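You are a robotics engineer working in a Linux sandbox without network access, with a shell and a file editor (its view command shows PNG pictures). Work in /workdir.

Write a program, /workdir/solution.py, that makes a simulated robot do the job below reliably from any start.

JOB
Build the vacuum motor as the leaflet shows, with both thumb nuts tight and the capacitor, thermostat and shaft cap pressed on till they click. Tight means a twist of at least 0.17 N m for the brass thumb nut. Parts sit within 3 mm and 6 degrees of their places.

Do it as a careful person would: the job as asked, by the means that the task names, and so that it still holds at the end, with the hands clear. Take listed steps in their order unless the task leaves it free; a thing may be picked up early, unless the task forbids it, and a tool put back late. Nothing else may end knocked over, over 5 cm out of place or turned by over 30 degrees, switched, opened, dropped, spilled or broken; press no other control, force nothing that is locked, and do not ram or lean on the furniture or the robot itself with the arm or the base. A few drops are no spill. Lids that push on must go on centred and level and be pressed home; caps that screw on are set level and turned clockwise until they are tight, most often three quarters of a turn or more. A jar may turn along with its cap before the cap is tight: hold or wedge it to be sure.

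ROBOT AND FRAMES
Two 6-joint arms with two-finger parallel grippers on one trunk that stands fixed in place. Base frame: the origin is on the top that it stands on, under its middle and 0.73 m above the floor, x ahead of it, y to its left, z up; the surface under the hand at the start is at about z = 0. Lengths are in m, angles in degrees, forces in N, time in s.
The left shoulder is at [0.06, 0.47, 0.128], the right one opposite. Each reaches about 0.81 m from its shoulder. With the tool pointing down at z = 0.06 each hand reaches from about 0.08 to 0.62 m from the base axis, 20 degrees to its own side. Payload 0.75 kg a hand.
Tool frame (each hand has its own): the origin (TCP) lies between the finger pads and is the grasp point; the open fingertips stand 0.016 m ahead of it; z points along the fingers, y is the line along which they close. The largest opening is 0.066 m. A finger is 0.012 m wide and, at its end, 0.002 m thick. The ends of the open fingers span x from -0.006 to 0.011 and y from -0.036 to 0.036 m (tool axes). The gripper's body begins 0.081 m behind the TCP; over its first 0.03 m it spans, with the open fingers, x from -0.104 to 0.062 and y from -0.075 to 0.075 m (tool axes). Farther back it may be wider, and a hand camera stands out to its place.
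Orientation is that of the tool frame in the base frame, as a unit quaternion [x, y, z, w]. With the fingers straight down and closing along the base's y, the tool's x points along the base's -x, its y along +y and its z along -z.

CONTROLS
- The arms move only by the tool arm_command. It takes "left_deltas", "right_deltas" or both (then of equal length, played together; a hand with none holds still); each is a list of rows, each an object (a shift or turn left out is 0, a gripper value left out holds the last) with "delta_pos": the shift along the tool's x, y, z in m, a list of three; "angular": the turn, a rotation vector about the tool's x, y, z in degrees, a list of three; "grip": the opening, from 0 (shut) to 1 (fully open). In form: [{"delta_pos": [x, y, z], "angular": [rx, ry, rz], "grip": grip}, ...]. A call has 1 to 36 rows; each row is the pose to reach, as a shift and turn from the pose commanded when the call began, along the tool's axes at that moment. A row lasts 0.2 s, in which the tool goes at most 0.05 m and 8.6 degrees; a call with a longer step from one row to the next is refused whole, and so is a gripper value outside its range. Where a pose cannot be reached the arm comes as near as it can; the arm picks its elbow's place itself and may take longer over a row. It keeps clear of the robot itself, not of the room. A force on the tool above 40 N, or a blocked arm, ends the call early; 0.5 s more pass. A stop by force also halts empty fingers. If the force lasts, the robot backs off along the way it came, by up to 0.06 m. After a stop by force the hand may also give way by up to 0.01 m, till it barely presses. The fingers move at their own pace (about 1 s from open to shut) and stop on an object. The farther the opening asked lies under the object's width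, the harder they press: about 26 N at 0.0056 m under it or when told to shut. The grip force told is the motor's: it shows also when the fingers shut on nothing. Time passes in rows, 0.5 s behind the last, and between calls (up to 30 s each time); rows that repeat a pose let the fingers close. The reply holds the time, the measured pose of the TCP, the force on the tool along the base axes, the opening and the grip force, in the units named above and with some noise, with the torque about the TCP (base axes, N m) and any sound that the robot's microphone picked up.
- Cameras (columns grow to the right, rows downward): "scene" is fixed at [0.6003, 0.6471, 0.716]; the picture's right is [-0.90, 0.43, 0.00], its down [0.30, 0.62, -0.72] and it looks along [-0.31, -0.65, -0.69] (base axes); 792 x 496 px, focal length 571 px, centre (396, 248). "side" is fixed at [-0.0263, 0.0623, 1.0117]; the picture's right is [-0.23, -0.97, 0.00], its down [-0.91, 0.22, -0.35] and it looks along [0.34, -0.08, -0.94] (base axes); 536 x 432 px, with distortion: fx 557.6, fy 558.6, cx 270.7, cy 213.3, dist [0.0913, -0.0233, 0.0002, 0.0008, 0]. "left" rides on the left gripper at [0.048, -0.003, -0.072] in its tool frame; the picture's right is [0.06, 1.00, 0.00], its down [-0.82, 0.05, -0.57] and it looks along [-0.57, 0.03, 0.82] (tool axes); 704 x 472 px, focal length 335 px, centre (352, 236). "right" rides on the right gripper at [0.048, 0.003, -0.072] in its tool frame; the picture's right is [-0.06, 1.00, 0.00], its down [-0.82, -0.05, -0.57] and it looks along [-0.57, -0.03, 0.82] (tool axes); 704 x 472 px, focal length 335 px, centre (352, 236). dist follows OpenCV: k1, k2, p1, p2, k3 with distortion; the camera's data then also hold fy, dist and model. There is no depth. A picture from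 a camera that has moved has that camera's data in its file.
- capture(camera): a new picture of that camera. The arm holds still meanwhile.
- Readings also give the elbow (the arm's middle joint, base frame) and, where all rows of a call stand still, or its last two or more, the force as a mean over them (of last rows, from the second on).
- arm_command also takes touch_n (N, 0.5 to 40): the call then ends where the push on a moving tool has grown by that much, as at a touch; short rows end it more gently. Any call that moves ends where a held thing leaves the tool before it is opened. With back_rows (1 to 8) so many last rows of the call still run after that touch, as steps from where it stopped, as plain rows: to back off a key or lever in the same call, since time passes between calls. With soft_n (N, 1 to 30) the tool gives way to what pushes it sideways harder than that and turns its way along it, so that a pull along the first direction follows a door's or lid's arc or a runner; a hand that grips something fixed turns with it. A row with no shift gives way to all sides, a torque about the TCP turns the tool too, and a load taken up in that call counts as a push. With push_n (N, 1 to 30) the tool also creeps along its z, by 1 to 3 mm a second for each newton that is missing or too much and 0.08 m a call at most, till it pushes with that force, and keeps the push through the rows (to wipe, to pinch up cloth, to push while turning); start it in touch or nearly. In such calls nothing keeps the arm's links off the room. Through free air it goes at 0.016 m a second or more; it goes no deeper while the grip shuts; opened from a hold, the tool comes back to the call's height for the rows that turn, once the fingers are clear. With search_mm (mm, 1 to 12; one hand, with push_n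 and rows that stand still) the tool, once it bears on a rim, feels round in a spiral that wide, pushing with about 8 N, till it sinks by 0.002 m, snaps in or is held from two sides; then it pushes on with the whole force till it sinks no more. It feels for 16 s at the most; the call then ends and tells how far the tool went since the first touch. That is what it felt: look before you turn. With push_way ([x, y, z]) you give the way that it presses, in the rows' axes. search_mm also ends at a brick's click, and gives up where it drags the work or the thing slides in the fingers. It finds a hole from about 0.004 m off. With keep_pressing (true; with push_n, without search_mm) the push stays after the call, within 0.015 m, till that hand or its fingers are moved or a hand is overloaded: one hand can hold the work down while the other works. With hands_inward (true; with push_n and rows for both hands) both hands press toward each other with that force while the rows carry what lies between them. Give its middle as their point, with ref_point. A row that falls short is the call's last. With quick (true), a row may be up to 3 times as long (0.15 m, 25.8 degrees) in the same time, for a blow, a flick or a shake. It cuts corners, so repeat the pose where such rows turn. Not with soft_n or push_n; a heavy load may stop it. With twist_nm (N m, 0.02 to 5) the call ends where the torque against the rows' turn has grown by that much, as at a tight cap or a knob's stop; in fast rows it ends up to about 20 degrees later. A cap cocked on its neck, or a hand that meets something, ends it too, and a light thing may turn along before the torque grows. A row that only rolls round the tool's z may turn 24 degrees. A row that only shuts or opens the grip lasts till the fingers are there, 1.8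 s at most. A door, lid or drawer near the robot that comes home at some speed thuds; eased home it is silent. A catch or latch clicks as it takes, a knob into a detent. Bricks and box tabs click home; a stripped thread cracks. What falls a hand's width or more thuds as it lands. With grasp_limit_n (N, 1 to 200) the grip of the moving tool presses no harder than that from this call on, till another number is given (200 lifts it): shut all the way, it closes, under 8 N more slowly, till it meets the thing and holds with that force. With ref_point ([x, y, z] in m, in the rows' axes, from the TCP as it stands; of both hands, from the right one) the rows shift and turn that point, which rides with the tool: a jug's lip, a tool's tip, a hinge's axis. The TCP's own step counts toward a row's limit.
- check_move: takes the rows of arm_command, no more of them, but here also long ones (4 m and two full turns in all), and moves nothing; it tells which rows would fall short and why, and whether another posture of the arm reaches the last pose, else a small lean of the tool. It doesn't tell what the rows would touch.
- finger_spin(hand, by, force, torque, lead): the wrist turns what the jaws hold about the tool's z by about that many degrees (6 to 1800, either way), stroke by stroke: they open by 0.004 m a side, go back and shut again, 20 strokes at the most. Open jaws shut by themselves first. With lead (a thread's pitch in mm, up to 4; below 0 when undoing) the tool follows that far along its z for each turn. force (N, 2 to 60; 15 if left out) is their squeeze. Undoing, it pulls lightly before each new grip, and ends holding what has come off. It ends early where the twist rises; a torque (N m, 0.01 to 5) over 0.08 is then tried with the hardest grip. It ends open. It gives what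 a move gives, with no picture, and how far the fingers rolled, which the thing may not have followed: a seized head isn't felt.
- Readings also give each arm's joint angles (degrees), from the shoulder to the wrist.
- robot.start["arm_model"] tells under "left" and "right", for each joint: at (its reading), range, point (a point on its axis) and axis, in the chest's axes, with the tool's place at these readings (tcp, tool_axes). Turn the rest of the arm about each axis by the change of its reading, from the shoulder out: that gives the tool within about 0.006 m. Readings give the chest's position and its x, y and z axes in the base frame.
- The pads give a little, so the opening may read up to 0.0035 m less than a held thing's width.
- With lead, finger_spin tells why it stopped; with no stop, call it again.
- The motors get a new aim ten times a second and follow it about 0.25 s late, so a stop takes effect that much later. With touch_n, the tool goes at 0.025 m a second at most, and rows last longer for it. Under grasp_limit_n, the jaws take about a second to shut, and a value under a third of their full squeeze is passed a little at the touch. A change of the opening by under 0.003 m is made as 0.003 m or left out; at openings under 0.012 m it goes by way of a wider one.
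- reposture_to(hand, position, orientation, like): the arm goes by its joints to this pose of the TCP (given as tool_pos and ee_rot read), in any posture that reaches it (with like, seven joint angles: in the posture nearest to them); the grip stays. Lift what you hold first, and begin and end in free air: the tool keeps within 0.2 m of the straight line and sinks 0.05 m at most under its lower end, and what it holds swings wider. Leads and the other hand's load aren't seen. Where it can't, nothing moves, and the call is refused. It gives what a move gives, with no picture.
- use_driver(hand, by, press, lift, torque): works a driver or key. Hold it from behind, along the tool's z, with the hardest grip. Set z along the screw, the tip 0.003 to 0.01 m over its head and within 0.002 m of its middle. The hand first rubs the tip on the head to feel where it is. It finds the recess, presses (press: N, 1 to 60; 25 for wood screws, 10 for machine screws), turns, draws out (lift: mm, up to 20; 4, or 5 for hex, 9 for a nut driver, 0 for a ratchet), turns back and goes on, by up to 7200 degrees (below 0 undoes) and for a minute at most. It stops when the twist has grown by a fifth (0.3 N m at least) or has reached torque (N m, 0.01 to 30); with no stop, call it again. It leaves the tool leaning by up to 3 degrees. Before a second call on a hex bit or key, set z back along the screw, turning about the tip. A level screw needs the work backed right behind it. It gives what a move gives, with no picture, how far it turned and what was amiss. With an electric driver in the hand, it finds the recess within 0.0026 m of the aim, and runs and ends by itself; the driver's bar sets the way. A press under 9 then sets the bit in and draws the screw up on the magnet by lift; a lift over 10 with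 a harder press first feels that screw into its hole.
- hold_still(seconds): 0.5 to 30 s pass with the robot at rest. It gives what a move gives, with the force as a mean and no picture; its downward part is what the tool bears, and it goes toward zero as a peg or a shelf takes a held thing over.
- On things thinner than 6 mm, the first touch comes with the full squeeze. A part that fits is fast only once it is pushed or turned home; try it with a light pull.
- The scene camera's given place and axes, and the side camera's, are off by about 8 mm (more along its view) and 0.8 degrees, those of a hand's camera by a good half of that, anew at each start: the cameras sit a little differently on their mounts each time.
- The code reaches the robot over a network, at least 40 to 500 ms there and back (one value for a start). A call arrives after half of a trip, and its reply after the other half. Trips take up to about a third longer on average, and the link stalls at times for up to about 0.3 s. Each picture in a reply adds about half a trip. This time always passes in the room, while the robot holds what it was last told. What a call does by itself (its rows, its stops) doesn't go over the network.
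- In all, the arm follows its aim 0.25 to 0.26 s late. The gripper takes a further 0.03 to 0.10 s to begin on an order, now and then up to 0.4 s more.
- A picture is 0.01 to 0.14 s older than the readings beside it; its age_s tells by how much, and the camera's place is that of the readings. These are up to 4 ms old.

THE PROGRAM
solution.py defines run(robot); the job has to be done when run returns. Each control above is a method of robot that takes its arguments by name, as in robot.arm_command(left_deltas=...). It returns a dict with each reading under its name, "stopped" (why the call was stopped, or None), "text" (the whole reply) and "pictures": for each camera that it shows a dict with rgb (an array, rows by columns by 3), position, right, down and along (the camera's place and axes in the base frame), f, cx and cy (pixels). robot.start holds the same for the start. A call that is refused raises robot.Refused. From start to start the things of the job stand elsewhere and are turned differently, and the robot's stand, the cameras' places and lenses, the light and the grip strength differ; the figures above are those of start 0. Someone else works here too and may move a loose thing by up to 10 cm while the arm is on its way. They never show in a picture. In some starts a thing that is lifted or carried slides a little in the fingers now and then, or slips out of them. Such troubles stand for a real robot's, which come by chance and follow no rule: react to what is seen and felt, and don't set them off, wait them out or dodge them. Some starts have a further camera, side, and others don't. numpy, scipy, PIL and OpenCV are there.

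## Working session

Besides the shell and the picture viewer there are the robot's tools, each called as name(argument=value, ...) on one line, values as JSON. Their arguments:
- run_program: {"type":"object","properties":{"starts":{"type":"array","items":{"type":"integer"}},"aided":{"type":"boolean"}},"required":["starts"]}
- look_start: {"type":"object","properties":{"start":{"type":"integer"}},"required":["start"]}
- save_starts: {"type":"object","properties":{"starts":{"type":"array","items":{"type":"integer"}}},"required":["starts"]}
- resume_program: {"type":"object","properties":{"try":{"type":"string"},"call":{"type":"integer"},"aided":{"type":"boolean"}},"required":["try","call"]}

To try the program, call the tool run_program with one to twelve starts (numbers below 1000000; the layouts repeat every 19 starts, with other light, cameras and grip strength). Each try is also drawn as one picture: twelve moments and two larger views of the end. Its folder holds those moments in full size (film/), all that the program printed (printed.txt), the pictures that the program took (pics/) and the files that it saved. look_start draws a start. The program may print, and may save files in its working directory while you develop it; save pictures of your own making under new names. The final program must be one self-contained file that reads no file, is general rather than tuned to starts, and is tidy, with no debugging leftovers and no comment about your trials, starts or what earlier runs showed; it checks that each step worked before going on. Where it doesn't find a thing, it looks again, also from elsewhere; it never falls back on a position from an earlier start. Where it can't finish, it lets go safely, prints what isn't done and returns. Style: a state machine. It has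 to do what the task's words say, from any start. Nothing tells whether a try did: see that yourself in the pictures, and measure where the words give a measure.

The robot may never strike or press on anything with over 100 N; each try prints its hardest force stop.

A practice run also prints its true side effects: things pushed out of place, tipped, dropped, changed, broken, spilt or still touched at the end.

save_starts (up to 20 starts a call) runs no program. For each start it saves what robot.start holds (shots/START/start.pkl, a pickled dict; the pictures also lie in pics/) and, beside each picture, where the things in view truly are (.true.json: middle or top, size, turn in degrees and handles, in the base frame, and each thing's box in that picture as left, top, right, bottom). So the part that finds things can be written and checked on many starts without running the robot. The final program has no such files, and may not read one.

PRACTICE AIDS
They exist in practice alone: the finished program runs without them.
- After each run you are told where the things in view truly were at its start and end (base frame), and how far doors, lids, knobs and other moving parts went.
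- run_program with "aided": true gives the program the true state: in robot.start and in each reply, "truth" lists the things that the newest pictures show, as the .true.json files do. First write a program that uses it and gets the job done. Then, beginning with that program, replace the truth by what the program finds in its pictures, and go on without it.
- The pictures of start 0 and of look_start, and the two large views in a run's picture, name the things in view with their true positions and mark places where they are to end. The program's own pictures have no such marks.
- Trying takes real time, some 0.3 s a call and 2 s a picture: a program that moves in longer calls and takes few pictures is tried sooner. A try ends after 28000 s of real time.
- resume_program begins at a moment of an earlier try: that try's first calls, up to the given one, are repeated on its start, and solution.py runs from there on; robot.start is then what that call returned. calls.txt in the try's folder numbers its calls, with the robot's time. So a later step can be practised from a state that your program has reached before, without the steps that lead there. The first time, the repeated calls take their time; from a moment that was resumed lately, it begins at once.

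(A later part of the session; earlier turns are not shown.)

```bash
cd /workdir && wc -l src/* harness.py exp.py && cat build.sh && cat exp.py && cat src/50_arm*
```

```text
    90 src/10_geom.py
   226 src/20_shape.py
    65 src/30_parts.py
    68 src/35_kinds.py
   219 src/40_see.py
   307 src/50_arm.py
   201 src/60_scene.py
   327 src/65_spot.py
   155 src/70_plan.py
    43 src/75_steps.py
   165 src/80_track.py
   429 src/90_job.py
   142 harness.py
    11 exp.py
  2448 total
#!/bin/bash
# build.sh [extra files]: concatenates src and extras into solution.py
cd /workdir; cat src/*.py "$@" > solution.py; python3 -m py_compile solution.py && wc -l solution.py
def PREP(job):
    for k,v in dict(pictures=[],twist=0,turned=0).items(): vars(job).setdefault(k,v)
    c=job.carry;a=c.arm
    def watch():
        job.watch();T=ROBOT.last['truth'];T=T if isinstance(T,list) else list(T.values())
        LOG('TRUTH',[ (t.get('name'),t.get('middle')) for t in T if 'bearing' in str(t) or 'housing' in str(t)])
    watch();a.glide(c.tool_at(.010),pace=.008);watch()
    for aside in np.array([(0,0),(3,3)])*MM:
        a.glide(c.tool_at(.004,aside),pace=.004);watch();c.sink(-.004,aside,.0018);watch()
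        a.glide(c.tool_at(.010,c.offset[:2,3]),pace=.008,free=False);watch()
    raise KeyboardInterrupt
# ---------------------------------------------------------------- the hand's shape, in its tool frame

OPENING = 0.066
TIP = np.array([2.5, 0, 17]) * MM
FINGER_SECTIONS = [(17.6, -2.5, 7.5, 0, 2), (-25, -17.5, 21, 4, 22), (-47, -27, 33, 6, 27), (-75, -17, 26, 8, 27)]


def corners(xs, ys, zs):
    return np.array([(x, y, z) for x in xs for y in ys for z in zs], float) * MM


FINGER = [Hull(np.vstack([corners((x0, x1), (y0, y1), [z]) for z, x0, x1, y0, y1 in FINGER_SECTIONS[i:i + 2]])) for i in range(3)]
WHOLE_FINGER = Hull(np.vstack([piece.points for piece in FINGER]))
BODY = [Hull(points) for points in (
    corners((-17, 26), (-77, 77), (-103, -73)), corners((25, 64), (-10, 10), (-92, -71)),
    corners((-36, 28), (-28, 28), (-150, -80)), corners((-36, 36), (-36, 36), (-265, -150)),
    np.vstack([corners([x], (-27, 27), [z]) for x, z in
               ((-98, -101), (-114, -130), (-70, -148), (-52, -116), (-30, -115), (-30, -140))]))]


def fingers_at(opening):
    """The pieces of both fingers, each with its place in the tool frame."""
    return [(piece, np.diag([1, side, 1, 1]) @ shift(y=opening / 2)) for piece in FINGER for side in SIDES]


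def hand_at(tool, opening):
    return [(piece, tool @ place) for piece, place in fingers_at(opening)] + [(piece, tool) for piece in BODY]


@functools.lru_cache(maxsize=64)
def hand_corners(opening):
    return np.vstack([apply(place, piece.points) for piece, place in fingers_at(opening)]), np.vstack([piece.points for piece in BODY])


def hand_distances(points, tool, opening):
    """How far the nearest of the points lie from the fingers and from the body of a hand at that pose."""
    x, y, z = local = tool[:3, :3].T @ (points - tool[:3, 3]).T
    low, high = (z < 0.04) & (abs(x) < 0.05) & (abs(y) < opening / 2 + 0.045), (z < -0.04) & (abs(y) < 0.11) & (x < 0.1)
    fingers = WHOLE_FINGER.distances(np.array([x[low], abs(y[low]) - opening / 2, z[low]])).min(initial=0.04)
    local = local[:, high]
    return np.array([fingers, min(piece.distances(local).min(initial=0.04) for piece in BODY)])


def finger_edges(opening):
    lines = []
    for side in SIDES:
        def at(x, y, z):
            return x, side * (opening / MM / 2 + y), z
        lines += [(at(-2.3, -0.3, 16), at(7.4, -0.3, 16)), (at(-2.3, -0.3, 16), at(-19.8, 4.6, -32.5)),
                  (at(7.4, 1.7, 16), at(14, 15.8, -16.5))]
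    return Wire(*lines)


def tool_axes(lean, towards, roll=0):
    """The fingers point down, leant towards a heading; with no roll the camera is under the hand."""
    return about(Z, towards) @ about(Y, 180 - lean) @ about(Z, roll)


# ---------------------------------------------------------------- the arms

class Trouble(Exception):
    """A step went wrong in a way that a new look may mend."""


class Slip(Trouble):
    """The fingers lost their hold."""


class Arm:
    """One arm. Joint angles are in degrees as the motors read them; tool poses are true ones."""

    LOWEST = np.array([-165, -95, 25, -150, 14, -168.0])
    HIGHEST = np.array([165, 66, 168, 150, 121, 168.0])
    LOADS = np.array([[0, 0, 0], [1, 0.45, 0.12], [0, 1, 0.3], [0, 0, 0], [0, 0, 1], [0, 0, 0]])
    SAG, SAG_BY_LOAD = np.array([[0, -0.18, 0.1, 0, 0, 0], [0, -0.88, -0.63, 0, -0.15, 0]])
    FRICTION, FRICTION_BY_LOAD = np.array([[0.12, 0.32, 0.42, 0.18, 0.2, 0.18], [0, 0.51, 0, 0, 0.08, 0]])
    STIFFNESS = np.array([63, 250, 280, 43, 75, 9.0])
    ERROR_SPREAD = np.r_[0.9, 0.8, 0.9, 2.2, 1.6, 2.1, [0.45] * 6, 1.3, 0.7, 1.0, [0.3] * 3]
    MIDDLE = np.array([0, 0, 80, 0, 85, 0])

    def __init__(self, robot, name):
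        self.robot, self.name = robot, name
        model = robot.start["arm_model"][name]
        points = np.array(model["point"])
        upper = points[3] - points[1]
        self.shoulder = np.round(points[1] + robot.start["chest position"], 3)
        self.side = np.sign(self.shoulder[1])
        self.lengths = np.linalg.norm([upper, points[5] - points[3], model["tcp"] - points[5]], axis=1)
        self.bend = model["at"][3] - angle_between(upper, points[5] - points[3])
        self.errors, self.skew, self.sounds, self.burden = np.zeros(len(self.ERROR_SPREAD)), np.zeros(6), [], 0
        self.read(robot.start)
        self.lose_aim()
        self.mount = self.nominal_mount = inverse(self.forward(self.joints)) @ Picture(robot.start["pictures"][name]).read

    def forward(self, joints):
        waist, shoulder, elbow, twist, pitch, roll = np.moveaxis(joints, -1, 0)
        base = about(Z, waist)
        fore = base @ about(Y, shoulder + elbow)
        axes = fore @ about(Z, twist) @ about(Y, pitch) @ about(Z, roll)
        links = np.stack([(base @ about(Y, shoulder + self.bend))[..., 2], fore[..., 2], axes[..., 2]], -1)
        return pose(axes, self.shoulder + links @ self.lengths)

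    def backward(self, frames):
        """Joint angles for one pose or many; a pose beyond reach gives an elbow below its limit."""
        upper, fore, hand = self.lengths
        wrist = frames[..., :3, 3] - hand * frames[..., :3, 2] - self.shoulder
        reach = np.linalg.norm(wrist, axis=-1)
        waist, slant = np.arctan2(wrist[..., 1], wrist[..., 0]), np.arccos(wrist[..., 2] / reach)
        back = np.arccos(np.clip((upper ** 2 + reach ** 2 - fore ** 2) / (2 * upper * reach), -1, 1))
        ahead = np.arccos(np.clip((fore ** 2 + reach ** 2 - upper ** 2) / (2 * fore * reach), -1, 1))
        arm = about(Z, np.degrees(waist)) @ about(Y, np.degrees(slant + ahead))
        rest = np.swapaxes(arm, -1, -2) @ frames[..., :3, :3]
        angles = [waist, slant - back, back + ahead, np.arctan2(rest[..., 1, 2], rest[..., 0, 2]),
                  np.arccos(np.clip(rest[..., 2, 2], -1, 1)), np.arctan2(rest[..., 2, 1], -rest[..., 2, 0])]
        return np.degrees(np.stack(angles, -1)) + [0, -self.bend, self.bend, 0, 0, 0]

    def spare(self, joints):
        """How many degrees the joints stay inside their limits."""
        return np.minimum(joints - self.LOWEST, self.HIGHEST - joints).min(-1)

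    def tool_at(self, joints, errors=None):
        """The true pose: the joints' readings are off in zero and in scale, and the hand sits a little askew."""
        errors = self.errors if errors is None else errors
        true = joints + errors[:6] + errors[6:12] * np.radians(joints - self.MIDDLE)
        return self.forward(true) @ pose(turn(np.radians(errors[15:])), errors[12:15] * MM)

    def wrist_at(self, tool):
        """The frame whose z is the axis of the wrist's roll, for a tool pose."""
        return tool @ inverse(pose(turn(np.radians(self.errors[15:])), self.errors[12:15] * MM))

    def joints_for(self, tool, rounds=3):
        joints = self.backward(tool)
        for _ in range(rounds):
            joints = self.backward(tool @ inverse(self.tool_at(joints)) @ self.forward(joints))
        return joints

    def reaches(self, tool, margin=0.0):
        return self.spare(self.joints_for(tool)) > margin

    def within_reach(self, tool):
        """The pose, leant about the fingertips if the arm does not reach it as it is."""
        tip = apply(tool, TIP)
        axis = unit(np.cross(tip - self.shoulder, Z))
        leant = (shift(*tip) @ pose(about(axis, way * lean)) @ shift(*-tip) @ tool for lean in np.arange(0, 15, 0.5) for way in SIDES)
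        return next((each for each in leant if self.reaches(each, -3)), tool)

    @property
    def tool(self):
        return self.tool_at(self.joints)

    def cloud(self, tool=None):
        """Points on the hand and the forearm."""
        tool = self.tool if tool is None else tool
        waist, shoulder = self.joints_for(tool)[:2]
        elbow = self.shoulder + self.lengths[0] * (about(Z, waist) @ about(Y, shoulder + self.bend))[:, 2]
        wrist = tool[:3, 3] - self.lengths[2] * tool[:3, 2]
        forearm = apply(pose(swing(Z, elbow - wrist), wrist), post(0, 0, 0.04, 0, self.lengths[1]))
        return np.vstack([apply(place, piece.cloud) for piece, place in hand_at(tool, self.width)] + [forearm])

    def read(self, reply):
        axes = Rotation.from_quat(reply[f"{self.name}_ee_rot"]).as_matrix()
        self.told = pose(axes, reply[f"{self.name}_tool_pos"])
        self.joints = self.backward(nudge(self.told, self.skew))
        self.width = reply[f"{self.name}_width"]
        self.reply = reply
        self.sounds += re.findall("snap|click|pop", "".join(re.findall("heard:.*", reply["text"])))

    @property
    def clicked(self):
        return self.sounds[-1:] in (["snap"], ["click"])

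    def aim_for(self, joints, way=0, push=0):
        """The aim that brings the joints to rest at these readings, coming from a direction, and then pushes down."""
        frame = self.forward(joints)
        slopes = np.sin(np.radians([joints[1] + self.bend, joints[1] + joints[2]]))
        loads = self.LOADS @ [*slopes, frame[:3, 2] @ about(Z, joints[0])[:, 0]]
        rises = (self.forward(joints + 0.01 * np.eye(6))[:, 2, 3] - frame[2, 3]) / math.radians(0.01)
        sag = self.SAG + self.SAG_BY_LOAD * loads + np.degrees((self.burden - push) * rises / self.STIFFNESS)
        return joints + sag + self.lag + way * (self.FRICTION + self.FRICTION_BY_LOAD * abs(loads))

    def jump(self, tool):
        """Goes through free air to a pose in such a way that the commanded pose is known afterwards."""
        aim = self.aim_for(self.joints_for(tool))
        frame = self.forward(aim)
        self.read(self.robot.reposture_to(hand=self.name, position=frame[:3, 3].tolist(), like=np.insert(aim, 2, 0).tolist(),
                                          orientation=Rotation.from_matrix(frame[:3, :3]).as_quat().tolist()))
        self.aim = aim

    def lose_aim(self):
        """After a stop the commanded pose is not known: it is taken to lie where the joints rest."""
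        self.lag = np.zeros(6)
        self.aim = self.aim_for(self.joints)

    def send(self, aims, grips=None):
        """Plays joint aims as rows, with one opening or one for each."""
        grips = np.broadcast_to(grips, len(aims))
        for first in range(0, len(aims), 36):
            back = inverse(self.forward(self.aim))
            rows = []
            for aim, grip in zip(aims[first:first + 36], grips[first:]):
                step = back @ self.forward(aim)
                rows.append({"delta_pos": step[:3, 3].tolist(), "angular": np.degrees(turn_vector(step[:3, :3])).tolist()})
                if grip is not None:
                    rows[-1]["grip"] = float(np.clip(grip / OPENING, 0, 1))
            self.read(self.robot.arm_command(**{f"{self.name}_deltas": rows}))
            self.aim = aim
            if self.reply["stopped"] or "out of reach" in self.reply["text"]:
                self.lose_aim()
                raise Slip("the part slipped") if "left the tool" in self.reply["text"] else Trouble("the arm was stopped")

    def rows_between(self, start, end, pace):
        samples = [self.forward(start + share * (end - start)) for share in np.linspace(0, 1, 9)]
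        steps = np.array([gap(a, b) for a, b in zip(samples, samples[1:])])
        shifts, turns = (8 * np.linalg.norm(part, axis=1).max() for part in (steps[:, :3], steps[:, 3:]))
        count = math.ceil(max(shifts / pace, math.degrees(turns) / 7.8, abs(end - start).max() / 14, 1))
        return [start + (end - start) * (row + 1) / count for row in range(count)]

    def follow(self, path, pace=0.04, grip=None, free=True):
        """Goes through joint readings. What they fall short by in free air is made up for in the next moves near by."""
        aims, aim, at = [], self.aim, self.joints
        for joints in path:
            way = np.clip((joints - at) / 0.1, -1, 1)
            taut = self.aim_for(at, way)
            self.lag = self.lag * np.exp(-abs(joints - at) / 12)
            if abs(taut - aim).max() > 0.3:
                aims += self.rows_between(aim, taut, 0.04)
                aim = taut
            aims += self.rows_between(aim, self.aim_for(joints, way), pace)
            aim, at = aims[-1], joints
        self.send(aims + [aim], grip)
        if free:
            self.lag = self.lag + (0.45 if pace < 0.02 else 0.2) * (path[-1] - self.joints)

    def line(self, goal):
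        """Joint readings along the straight way to a pose."""
        start = self.tool
        step = gap(start, goal)
        count = math.ceil(max(np.linalg.norm(step[:3]) / 0.015, np.linalg.norm(step[3:]) / 0.1, 1))
        path = [self.joints_for(nudge(start, step * (k + 1) / count)) for k in range(count)]
        if min(self.spare(joints) for joints in path) < -6 or abs(np.diff([self.joints] + path, axis=0)).max() > 40:
            raise Trouble("the way is out of reach")
        return path

    def glide(self, goal, **options):
        self.follow(self.line(goal), **options)

    def shove(self, goal):
        """Moves the aim on by as much as a pose lies from the present one."""
        aim = self.aim + self.joints_for(goal) - self.joints
        self.send(self.rows_between(self.aim, aim, 0.003) + [aim])

    def press(self, goal, force, rows=4):
        """Aims at a pose, and beyond it by as much as makes the joints push straight down with a force."""
        aim = self.aim_for(self.joints_for(goal), push=force)
        self.send(self.rows_between(self.aim, aim, 0.004) + [aim] * rows)

    def relax(self):
        """Stops pressing and bearing."""
        self.burden = 0
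        self.send(self.rows_between(self.aim, self.aim_for(self.joints), 0.02))

    def grip(self, opening):
        self.send([self.aim], opening)

    def rolled(self, aim, roll):
        """Rows that roll the wrist alone from an aim to an angle."""
        return list(np.linspace(aim, np.r_[aim[:5], roll], math.ceil(abs(roll - aim[5]) / 22) + 1)[1:])

    def regrip(self, roll, opening):
        """Lets go, rolls to an angle and grips again."""
        back = [self.aim] + self.rolled(self.aim, roll)
        self.send(back + back[-1:], [opening] * len(back) + [0])

    @property
    def twist(self):
        """The torque against a clockwise turn, with the wrist's own friction in it."""
        return -self.tool[:3, 2] @ self.reply[f"{self.name}_moment"]

    def look(self):
        """Takes a picture. The camera's place and the tool's readings disagree a little, which later readings are rid of."""
        picture = Picture(self.robot.capture(camera=self.name)["pictures"][self.name], self)
        frame = picture.read @ inverse(self.nominal_mount)
        self.skew = self.skew + 0.8 * (gap(self.told, frame) - self.skew)
        picture.joints = self.joints = self.backward(frame)
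        picture.width = self.width
        return self.mask_fingers(picture)

    def mask_fingers(self, picture):
        picture.free[:] = 1
        for piece, place in fingers_at(picture.width):
            pixels = picture.project(apply(inverse(self.mount) @ place, piece.points))
            cv2.fillConvexPoly(picture.free, cv2.convexHull(np.round(pixels).astype(np.int32)), 0)
        picture.free = cv2.erode(picture.free, np.ones((5, 5), np.uint8))
        return picture

    def find_fingers(self, pictures):
        """Finds how the camera sits on the hand from the fingers, which stay sharp in a blend of pictures."""
        blend = Picture({**pictures[0].data, "rgb": np.mean([picture.rgb for picture in pictures], 0)})
        fingers, expected = [(finger_edges(pictures[0].width), np.eye(4))], inverse(self.nominal_mount)
        found = max((fit(blend, fingers, expected, certainty((5, 5, 10), 0.4), slide=45, start=shift(z=depth * MM) @ expected)
                     for depth in range(-21, 25, 3)), key=lambda found: found.score)
        self.mount = inverse(found.frame)
        for picture in pictures:
            self.mask_fingers(picture)
        return found.score
```

```bash
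cd /workdir && cat src/90_job.py
```

```text
# ---------------------------------------------------------------- the job

SURVEY = [(0.24, 0.42, 0.22, -10), (0.37, 0.40, 0.22, -5), (0.37, 0.22, 0.235, 3), (0.33, 0.07, 0.235, 7),
          (0.22, 0.05, 0.235, 0), (0.12, 0.07, 0.23, 0), (0.11, 0.24, 0.22, -5), (0.24, 0.24, 0.225, -10)]
HOUSING_VIEWS = [(0.28, 12, 0, 0), (0.25, 22, 0, 85), (0.25, 28, 50, 0), (0.34, 42, 0, 0), (0.25, 28, -50, 0),
                 (0.25, 22, 0, -85), (0.23, 32, 0, -150)]
ATTEMPTS = 6


class Job:
    """The state machine: each state is a method that returns the next one. Trouble in any state leads to recover."""

    def __init__(self, robot):
        self.robot = robot
        self.arms = [Arm(robot, name) for name in ("left", "right")]
        self.scene = Scene(self.arms)
        self.todo, self.unseen, self.troubles = list(STEPS), [], []
        self.thing = self.goal = self.move = self.carry = self.seat = self.sweep = None
        self.gates, self.pictures, self.released = [], [], False
        self.tours = self.moves = self.turned = self.twist = 0

    def run(self, state):
        while state:
            try:
                state = state()
            except (Trouble, self.robot.Refused) as trouble:
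                self.troubles.append(str(trouble))
                state = self.recover if len(self.troubles) < ATTEMPTS + 3 else self.report

    @property
    def step(self):
        return self.todo[0]

    # ------------------------------------------------------------ going and looking

    def go(self, arm, tool, opening=OPENING):
        """Takes a hand, with what it holds, through free air to a pose; returns False if there is no way."""
        carry = self.carry if self.carry and self.carry.arm is arm else None
        load = carry and (carry.kind.shape, carry.held)
        legs = self.scene.route(arm, tool, carry.grasp.width if carry else max(opening, arm.width), load)
        for leg in legs or ():
            arm.follow(leg, 0.03 if carry else 0.04, None if carry else opening)
        return legs is not None

    def park(self, arm):
        home = pose(tool_axes(0, 0), (0.25, arm.side * 0.42, 0.25))
        if np.linalg.norm(gap(arm.tool, home)[:3]) > 0.03 and not self.go(arm, home):
            raise Trouble("there is no way to the arm's resting place")

    def view(self, arm, tools):
        """A picture from the first of the poses that the hand can get to, or None."""
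        obstacles = self.scene.obstacles()
        for tool in tools:
            if arm.reaches(tool) and min(self.scene.clearance(tool, OPENING, obstacles)) > 0.02 and self.go(arm, tool):
                return arm.look()
        return None

    def tour(self, arm):
        """Pictures of the arm's half of the bench; no two tours take them from the same places."""
        aside = 0.03 * about(Z, 137.5 * self.tours)[:, 0] * (self.tours > 0)
        turned = 20 * math.sin(2 * self.tours)
        pictures = [self.view(arm, [pose(tool_axes(lean, turned), aside + (x, arm.side * y, z + up)) for up in (0, 0.025, 0.05)])
                    for x, y, z, lean in SURVEY]
        return [picture for picture in pictures if picture]

    def take_stock(self, pictures):
        """Finds the loose parts in pictures; returns whether all are there."""
        stock = {kind: sum(step.kind is kind for step in self.todo) if kind.grips else 1 for kind in KINDS.values()}
        self.scene.things = [Thing(seen.kind, seen.frame, seen.slant) for seen in spot(pictures, self.scene, stock)]
        return sum(bool(thing.kind.grips) for thing in self.scene.things) == len(self.todo)

    def side_view(self, arm, thing, others):
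        """Keeps a picture of a thing from a new side; returns whether there was a way to take it."""
        scene, known = self.scene, [thing.centre - picture.camera[:3, 3] for picture in self.pictures + others]
        cloud = apply(thing.frame, thing.kind.shape.cloud[::9])
        picture = self.view(arm, lookout(scene, arm, cloud, scene.bodies(), scene.obstacles(), known)[:6])
        self.pictures += [picture] if picture else []
        return picture is not None

    def update(self, found):
        self.scene.things.remove(self.thing)
        self.thing = Thing(found.kind, found.frame, found.slant, found.mark)
        self.scene.things.append(self.thing)

    def examine(self, last):
        """The part as the close pictures show it; its exact place is taken from the last that has all of it in view."""
        scene, thing, pictures = self.scene, self.thing, self.pictures + last
        seen = spot(pictures, scene, {thing.kind: 1}, thing)
        clearest = seen and max((last or pictures)[::-1], key=lambda picture: min(share_in_view(picture, seen[0]), 0.9))
        found = seen and sharpened(seen[0], with_odds(clearest, scene))
        if not found or found.quality < 0.3:
            raise Trouble("the part is not where it was")
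        found.lead = seen[0].lead
        if thing.kind.shape is CAPACITOR:
            found.mark = thing.mark * (thing.frame[:3, 2] @ found.frame[:3, 2]) + sum(print_on_top(each, scene, found) for each in pictures)
            if found.mark < 0:
                found.frame, found.mark = found.frame @ thing.kind.over, -found.mark
        return found

    def watch(self):
        """Looks at the held part and its goal with both hands."""
        carry = self.carry
        carry.drift(0.3)
        own, other = carry.arm.look(), self.scene.other(carry.arm).look()
        carry.check(own)
        if not any([carry.watch(own), carry.watch(other)]):
            raise Trouble("the motor is not where it was")

    def let_go(self, opening, rise):
        arm, self.carry = self.carry.arm, None
        arm.relax()
        arm.grip(opening)
        arm.glide(arm.within_reach(shift(z=rise) @ arm.tool), pace=0.015)

    def lay(self, site, frame):
        """Leaves the held part on the bench."""
        carry, arm = self.carry, self.carry.arm
        if not self.go(arm, shift(z=0.035) @ carry.tool_for(frame, carry.grasp.frame)):
            raise Trouble("there is no way to the part's resting place")
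        carry.check(arm.look())
        tool = carry.tool_for(frame)
        arm.glide(shift(z=0.008) @ tool, pace=0.01)
        arm.glide(shift(z=-0.004) @ tool, pace=0.004, free=False)
        self.thing, self.pictures = Thing(carry.kind, carry.part, mark=self.thing.mark), []
        self.scene.things.append(self.thing)
        self.let_go(site.opening(carry.grasp), site.rise)

    # ------------------------------------------------------------ states: finding

    def survey(self):
        """Looks over the bench with both hands, and learns the arms' errors from views of the housing."""
        scene, overview, close_ups = self.scene, [], []
        for arm in self.arms[::-1]:
            arm.jump(pose(tool_axes(10, -arm.side * 30), (0.28, arm.side * 0.3, 0.27)))
            self.park(arm)
        for arm in self.arms:
            pictures = self.tour(arm)
            arm.find_fingers(pictures)
            overview += pictures
            deck = find_deck(overview, scene) if scene.housing is None else apply(scene.housing, DECK * MM * Z)
            for distance, lean, aside, roll in HOUSING_VIEWS:
                axes = tool_axes(lean, heading(deck - arm.shoulder) + arm.side * aside, arm.side * roll)
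                picture = self.view(arm, [viewpoint(arm, deck, distance, axes)])
                if picture:
                    close_ups.append(picture)
                    if scene.housing is None:
                        scene.put_housing(sight_housing(picture, scene, deck))
            self.park(arm)
        self.tours += 1
        if scene.calibrate([copy.copy(picture) for picture in close_ups]) < 6:
            self.scene = Scene(self.arms)
            raise Trouble("the housing was not found")
        scene.mat = find_mat(overview)
        return self.choose if self.take_stock(overview) else self.search

    def search(self):
        """Looks over the bench anew, a second time from other places if a part is missing."""
        pictures = []
        for _ in range(2):
            for arm in self.arms:
                pictures += self.tour(arm)
                self.park(arm)
            self.tours += 1
            self.scene.find_motor(pictures)
            if self.take_stock(pictures):
                break
        kind = self.step.kind
        if self.released and sum(thing.kind is kind for thing in self.scene.things) < sum(step.kind is kind for step in self.todo):
            if self.step.ending == "screw" and self.twist < math.inf:
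                return self.revisit
            self.unseen.append(kind.name)
            return self.tick_off
        self.released = False
        return self.choose

    # ------------------------------------------------------------ states: fetching

    def choose(self):
        """Picks the part for the next step."""
        goal = apply(self.scene.housing @ self.step.place, np.zeros(3))
        things = [thing for thing in self.scene.things if thing.kind is self.step.kind]
        if not things:
            raise Trouble("the part was not found")
        self.thing = min(things, key=lambda thing: np.linalg.norm(thing.centre - goal))
        self.pictures, self.moves, self.turned, self.twist = [], 0, 0, 0
        return self.plan

    def plan(self):
        """Plans the part's next move: to the motor, or to a place where it can be taken with a better grasp."""
        self.goal, self.moves = self.step.site(self.scene, self.thing), self.moves + 1
        self.move = next_move(self.scene, self.thing, self.goal, 0.4 * self.moves)
        if self.move is None and self.pictures or self.moves > 10:
            raise Trouble("no grasp was found")
        return self.approach if self.move else self.study

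    def study(self):
        """Looks from two sides at a part that seems to lie so that it cannot be taken."""
        arm = min(self.arms, key=lambda arm: np.linalg.norm(self.thing.centre - arm.shoulder))
        self.park(self.scene.other(arm))
        if not any([self.side_view(arm, self.thing, []) for _ in range(2)]):
            raise Trouble("there is no way to the part")
        self.update(self.examine([]))
        return self.plan

    def approach(self):
        """Looks at the part from near by and from over it, and from the sides while its pose is in doubt."""
        scene, move, thing, arm = self.scene, self.move, self.thing, self.move.arm
        self.park(scene.other(arm))
        over = shift(z=move.source.rise) @ move.start @ move.grasp.frame
        near = self.view(arm, [viewpoint(arm, thing.centre, away + thing.kind.shape.radius, over[:3, :3]) for away in (0.15, 0.2)])
        if not self.go(arm, over):
            raise Trouble("there is no way to the part")
        last = [picture for picture in (near, arm.look()) if picture]
        found = self.examine(last)
        while len(self.pictures) < 3 and (found.lead < 0.15 or not (self.pictures or alike(found, thing)) or not found.marked):
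            if not self.side_view(arm, found, last):
                break
            found = self.examine(last)
        self.update(found)
        start = thing.kind.nearest_twin(found.frame, move.start)
        if np.linalg.norm(found.centre - thing.centre) > 0.008 or np.linalg.norm(gap(start, move.start)[3:]) > 0.12:
            return self.plan
        if np.linalg.norm(gap(arm.tool, over)[:3]) > 0.02 and not self.go(arm, over):
            raise Trouble("there is no way to the part")
        move.start = start
        return self.grasp

    def grasp(self):
        """Takes the part, lifts it and looks how it sits in the fingers."""
        move, arm = self.move, self.move.arm
        tool = move.start @ move.grasp.frame
        up = unit(Z - tool[2, 1] * tool[:3, 1])
        arm.glide(shift(*up * 0.025) @ tool, grip=move.source.opening(move.grasp))
        arm.glide(shift(*up * 0.008) @ tool, pace=0.008)
        arm.glide(tool, pace=0.005, free=False)
        arm.relax()
        arm.grip(0)
        self.scene.things.remove(self.thing)
        self.carry, arm.burden = Carry(self.scene, move), self.thing.kind.weight
        self.carry.held[:3, 3] += (apply(inverse(arm.tool) @ tool, TIP) - TIP) * [1, 0, 1]
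        arm.glide(shift(z=0.035) @ tool, pace=0.01)
        self.carry.check(arm.look())
        return self.bring if move.target is self.goal else self.put_down

    def put_down(self):
        """Leaves the part where it can be taken with a better grasp."""
        self.lay(self.move.target, self.move.end)
        return self.plan

    # ------------------------------------------------------------ states: fitting

    def bring(self):
        """Holds the part over its place, and the other hand's camera beside it."""
        scene, move, carry, step = self.scene, self.move, self.carry, self.step
        arm, helper = move.arm, scene.other(move.arm)
        self.seat, self.gates = shift(z=-step.drop) @ inverse(scene.housing) @ move.end, list(step.gates)
        height, mates = self.gates[0]
        carry.aim_at(shift(z=height) @ self.seat, mates)
        if not self.go(arm, shift(z=HOVER) @ carry.tool_for(carry.goal, move.grasp.frame)):
            raise Trouble("there is no way to the motor")
        lowest = shift(z=-HOVER - height) @ arm.tool
        obstacles = np.vstack([scene.obstacles(), arm.cloud(), arm.cloud(lowest), apply(carry.part, carry.kind.shape.cloud)])
        target = apply(carry.goal, post(0, 0, 0.008, 0.002, 0.015))
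        views = lookout(scene, helper, target, hand_at(arm.tool, move.grasp.width) + scene.bodies(), obstacles,
                        [target.mean(0) - (arm.tool @ arm.mount)[:3, 3]])
        for tool in views[:8]:
            if self.go(helper, tool):
                break
        return self.insert

    def insert(self):
        """Takes the part through its next gate; where it meets a rim, tries places round about."""
        carry, arm = self.carry, self.carry.arm
        height, mates = self.gates[0]
        carry.aim_at(shift(z=height) @ self.seat, mates)
        self.watch()
        arm.glide(carry.tool_at(0.010), pace=0.008)
        self.watch()
        for attempt in range(16):
            aside = 0.0005 * math.sqrt(attempt) * about(Z, 137.5 * attempt)[:2, 0]
            arm.glide(carry.tool_at(0.004, aside), pace=0.004)
            if carry.sink(-0.004, aside, 0.0018):
                del self.gates[0]
                return self.insert if self.gates else self.lower
            arm.glide(carry.tool_at(0.010, aside), pace=0.008, free=False)
            if attempt % 3 == 2:
                carry.aim_at(carry.place, mates if attempt % 2 else [])
                self.watch()
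        raise Trouble("the part does not go in")

    def lower(self):
        """Takes the part down to its seat, or a nut to the start of its thread."""
        carry, arm, step = self.carry, self.carry.arm, self.step
        aside, slack = carry.offset[:2, 3], 0.006 if step.ending == "click" else 0.005
        bottom = -THREAD_START - 0.002 if step.ending == "screw" else step.drop - step.gates[-1][0] - 0.002
        for attempt in range(6):
            stages = np.arange(bottom, carry.offset[2, 3] - 0.004, 0.015)[:0:-1]
            if all(carry.sink(stage, aside, 0.004) for stage in stages) and carry.sink(bottom, aside, slack):
                return {"rest": self.release, "click": self.click, "screw": self.centre}[step.ending]
            aside = aside / 2 + 0.001 * about(Z, 137.5 * attempt)[:2, 0]
            arm.glide(carry.tool_at(min(carry.offset[2, 3] + 0.006, -0.001), aside), pace=0.004, free=False)
            self.watch()
        raise Trouble("the part sticks on its way down")

    def click(self):
        """Presses harder and harder until the part is heard to click."""
        carry, arm = self.carry, self.carry.arm
        for force in (12, 17, 22, 27, 32, 36):
            if not arm.clicked:
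                arm.press(carry.tool_at(-self.step.gates[-1][0], carry.offset[:2, 3]), force)
        if not arm.clicked:
            raise Trouble("the part does not click")
        return self.release

    def centre(self):
        """Sets the open hand round the nut, with the wrist's axis on that of the stud."""
        carry, arm = self.carry, self.carry.arm
        arm.relax()
        self.released = True
        arm.grip(carry.grasp.width + ELBOWROOM)
        for attempt in range(5):
            carry.drift(1)
            if not carry.watch(arm.look()):
                raise Trouble("the motor is not where it was")
            tool = shift(z=-0.001) @ carry.coaxial()
            miss = gap(arm.tool @ shift(*TIP), tool @ shift(*TIP))
            if attempt == 4 or np.linalg.norm(miss[:2]) < 0.002 and abs(miss[2]) < 0.004 and np.linalg.norm(miss[3:]) < 0.03:
                break
            arm.glide(tool, pace=0.003)
            arm.relax()
        self.sweep = carry.sweep(carry.grasp.width + ELBOWROOM)
        if np.ptp(self.sweep) < 20:
            raise Trouble("there is no room to turn the nut")
        return self.screw

    def screw(self):
        """Turns the nut on by some sweeps of the wrist; towards the end in steps that get smaller as the twist grows."""
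        arm, width, (start, end) = self.carry.arm, self.carry.grasp.width, self.sweep
        for _ in range(3):
            arm.regrip(start, width + ELBOWROOM)
            while arm.aim[5] < end - 1:
                if arm.width < width - 0.0035:
                    raise Trouble("the nut is not between the fingers")
                before, step = self.twist, end - arm.aim[5]
                if self.turned > FREE_TURNING or before > SNUG_TWIST:
                    step = min(70 * (FULL_TWIST + 0.06 - before), 21, step)
                rows = arm.rolled(arm.aim, arm.aim[5] + step)
                arm.send(rows + rows[-1:] * (1 if before < SNUG_TWIST else 5))
                self.twist, self.turned = max(arm.twist, before - 0.02), self.turned + step
                if before > SNUG_TWIST and arm.twist > (LEAST_TWIST if before > LEAST_TWIST else FULL_TWIST):
                    self.twist = math.inf
                    return self.release
        if self.turned > MOST_TURNING:
            raise Trouble("the nut does not get tight")
        return self.centre

    def revisit(self):
        """Takes the hand back to a nut that is on its stud but not tight."""
        scene, move = self.scene, self.move
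        if not self.go(move.arm, shift(z=0.03) @ scene.housing @ self.seat @ move.grasp.frame, move.grasp.width + 0.01):
            raise Trouble("there is no way to the nut")
        self.carry, self.turned = Carry(scene, move), min(self.turned, FREE_TURNING + 1)
        self.carry.aim_at(shift(z=self.step.gates[0][0]) @ self.seat, [])
        return self.centre

    def release(self):
        self.released = True
        self.let_go(self.goal.opening(self.move.grasp), self.goal.rise)
        return self.inspect

    def inspect(self):
        """Checks that the part sits in its place, from further places if it is not seen at once."""
        scene, shape, arm = self.scene, self.step.kind.shape, self.move.arm
        if any([scene.shows(each.look(), shape, self.seat) for each in self.arms]):
            return self.tick_off
        self.park(scene.other(arm))
        views = lookout(scene, arm, apply(scene.housing @ self.seat, shape.cloud[::9]), scene.bodies(), scene.obstacles())
        for first in (0, 6, 12):
            picture = self.view(arm, views[first:first + 6])
            if picture and scene.shows(picture, shape, self.seat):
                return self.tick_off
        raise Trouble("the part is not seen in its place")

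    def tick_off(self):
        self.scene.built.append((self.todo.pop(0).kind.shape, self.seat))
        self.scene.failed.clear()
        self.troubles, self.released = [], False
        for arm in self.arms:
            arm.sounds.clear()
        return self.choose if self.todo else self.retire

    # ------------------------------------------------------------ states: mending and ending

    def recover(self):
        """Gets the hands out of the work, lays back what is held, and starts the step afresh with a new look."""
        carry, move = self.carry, self.move
        if move:
            self.scene.failed.append((move.arm, move.grasp))
        if carry and (self.released or not carry.holds or len(self.troubles) > ATTEMPTS):
            self.let_go(min(carry.grasp.width + 0.008, OPENING), carry.way_up(self.step) + 0.03)
        elif carry:
            carry.arm.glide(shift(z=carry.way_up(self.step)) @ carry.arm.tool, pace=0.008, free=False)
            self.park(self.scene.other(carry.arm))
            self.lay(move.source, move.start)
        for arm in self.arms:
            self.park(arm)
            arm.jump(arm.tool)
            arm.sounds.clear()
        return self.report if len(self.troubles) >= ATTEMPTS else self.survey if self.scene.housing is None else self.search

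    def retire(self):
        for arm in self.arms:
            self.park(arm)
        return self.report

    def report(self):
        if self.todo:
            print(f"Stopped, since {self.troubles[-1]}. Not fitted: {', '.join(step.kind.name for step in self.todo)}.")
        else:
            print("The motor is built.")
        if self.unseen:
            print(f"Fitted, but not seen in place afterwards: {', '.join(self.unseen)}.")


def run(robot):
    job = Job(robot)
    job.run(job.survey)
```

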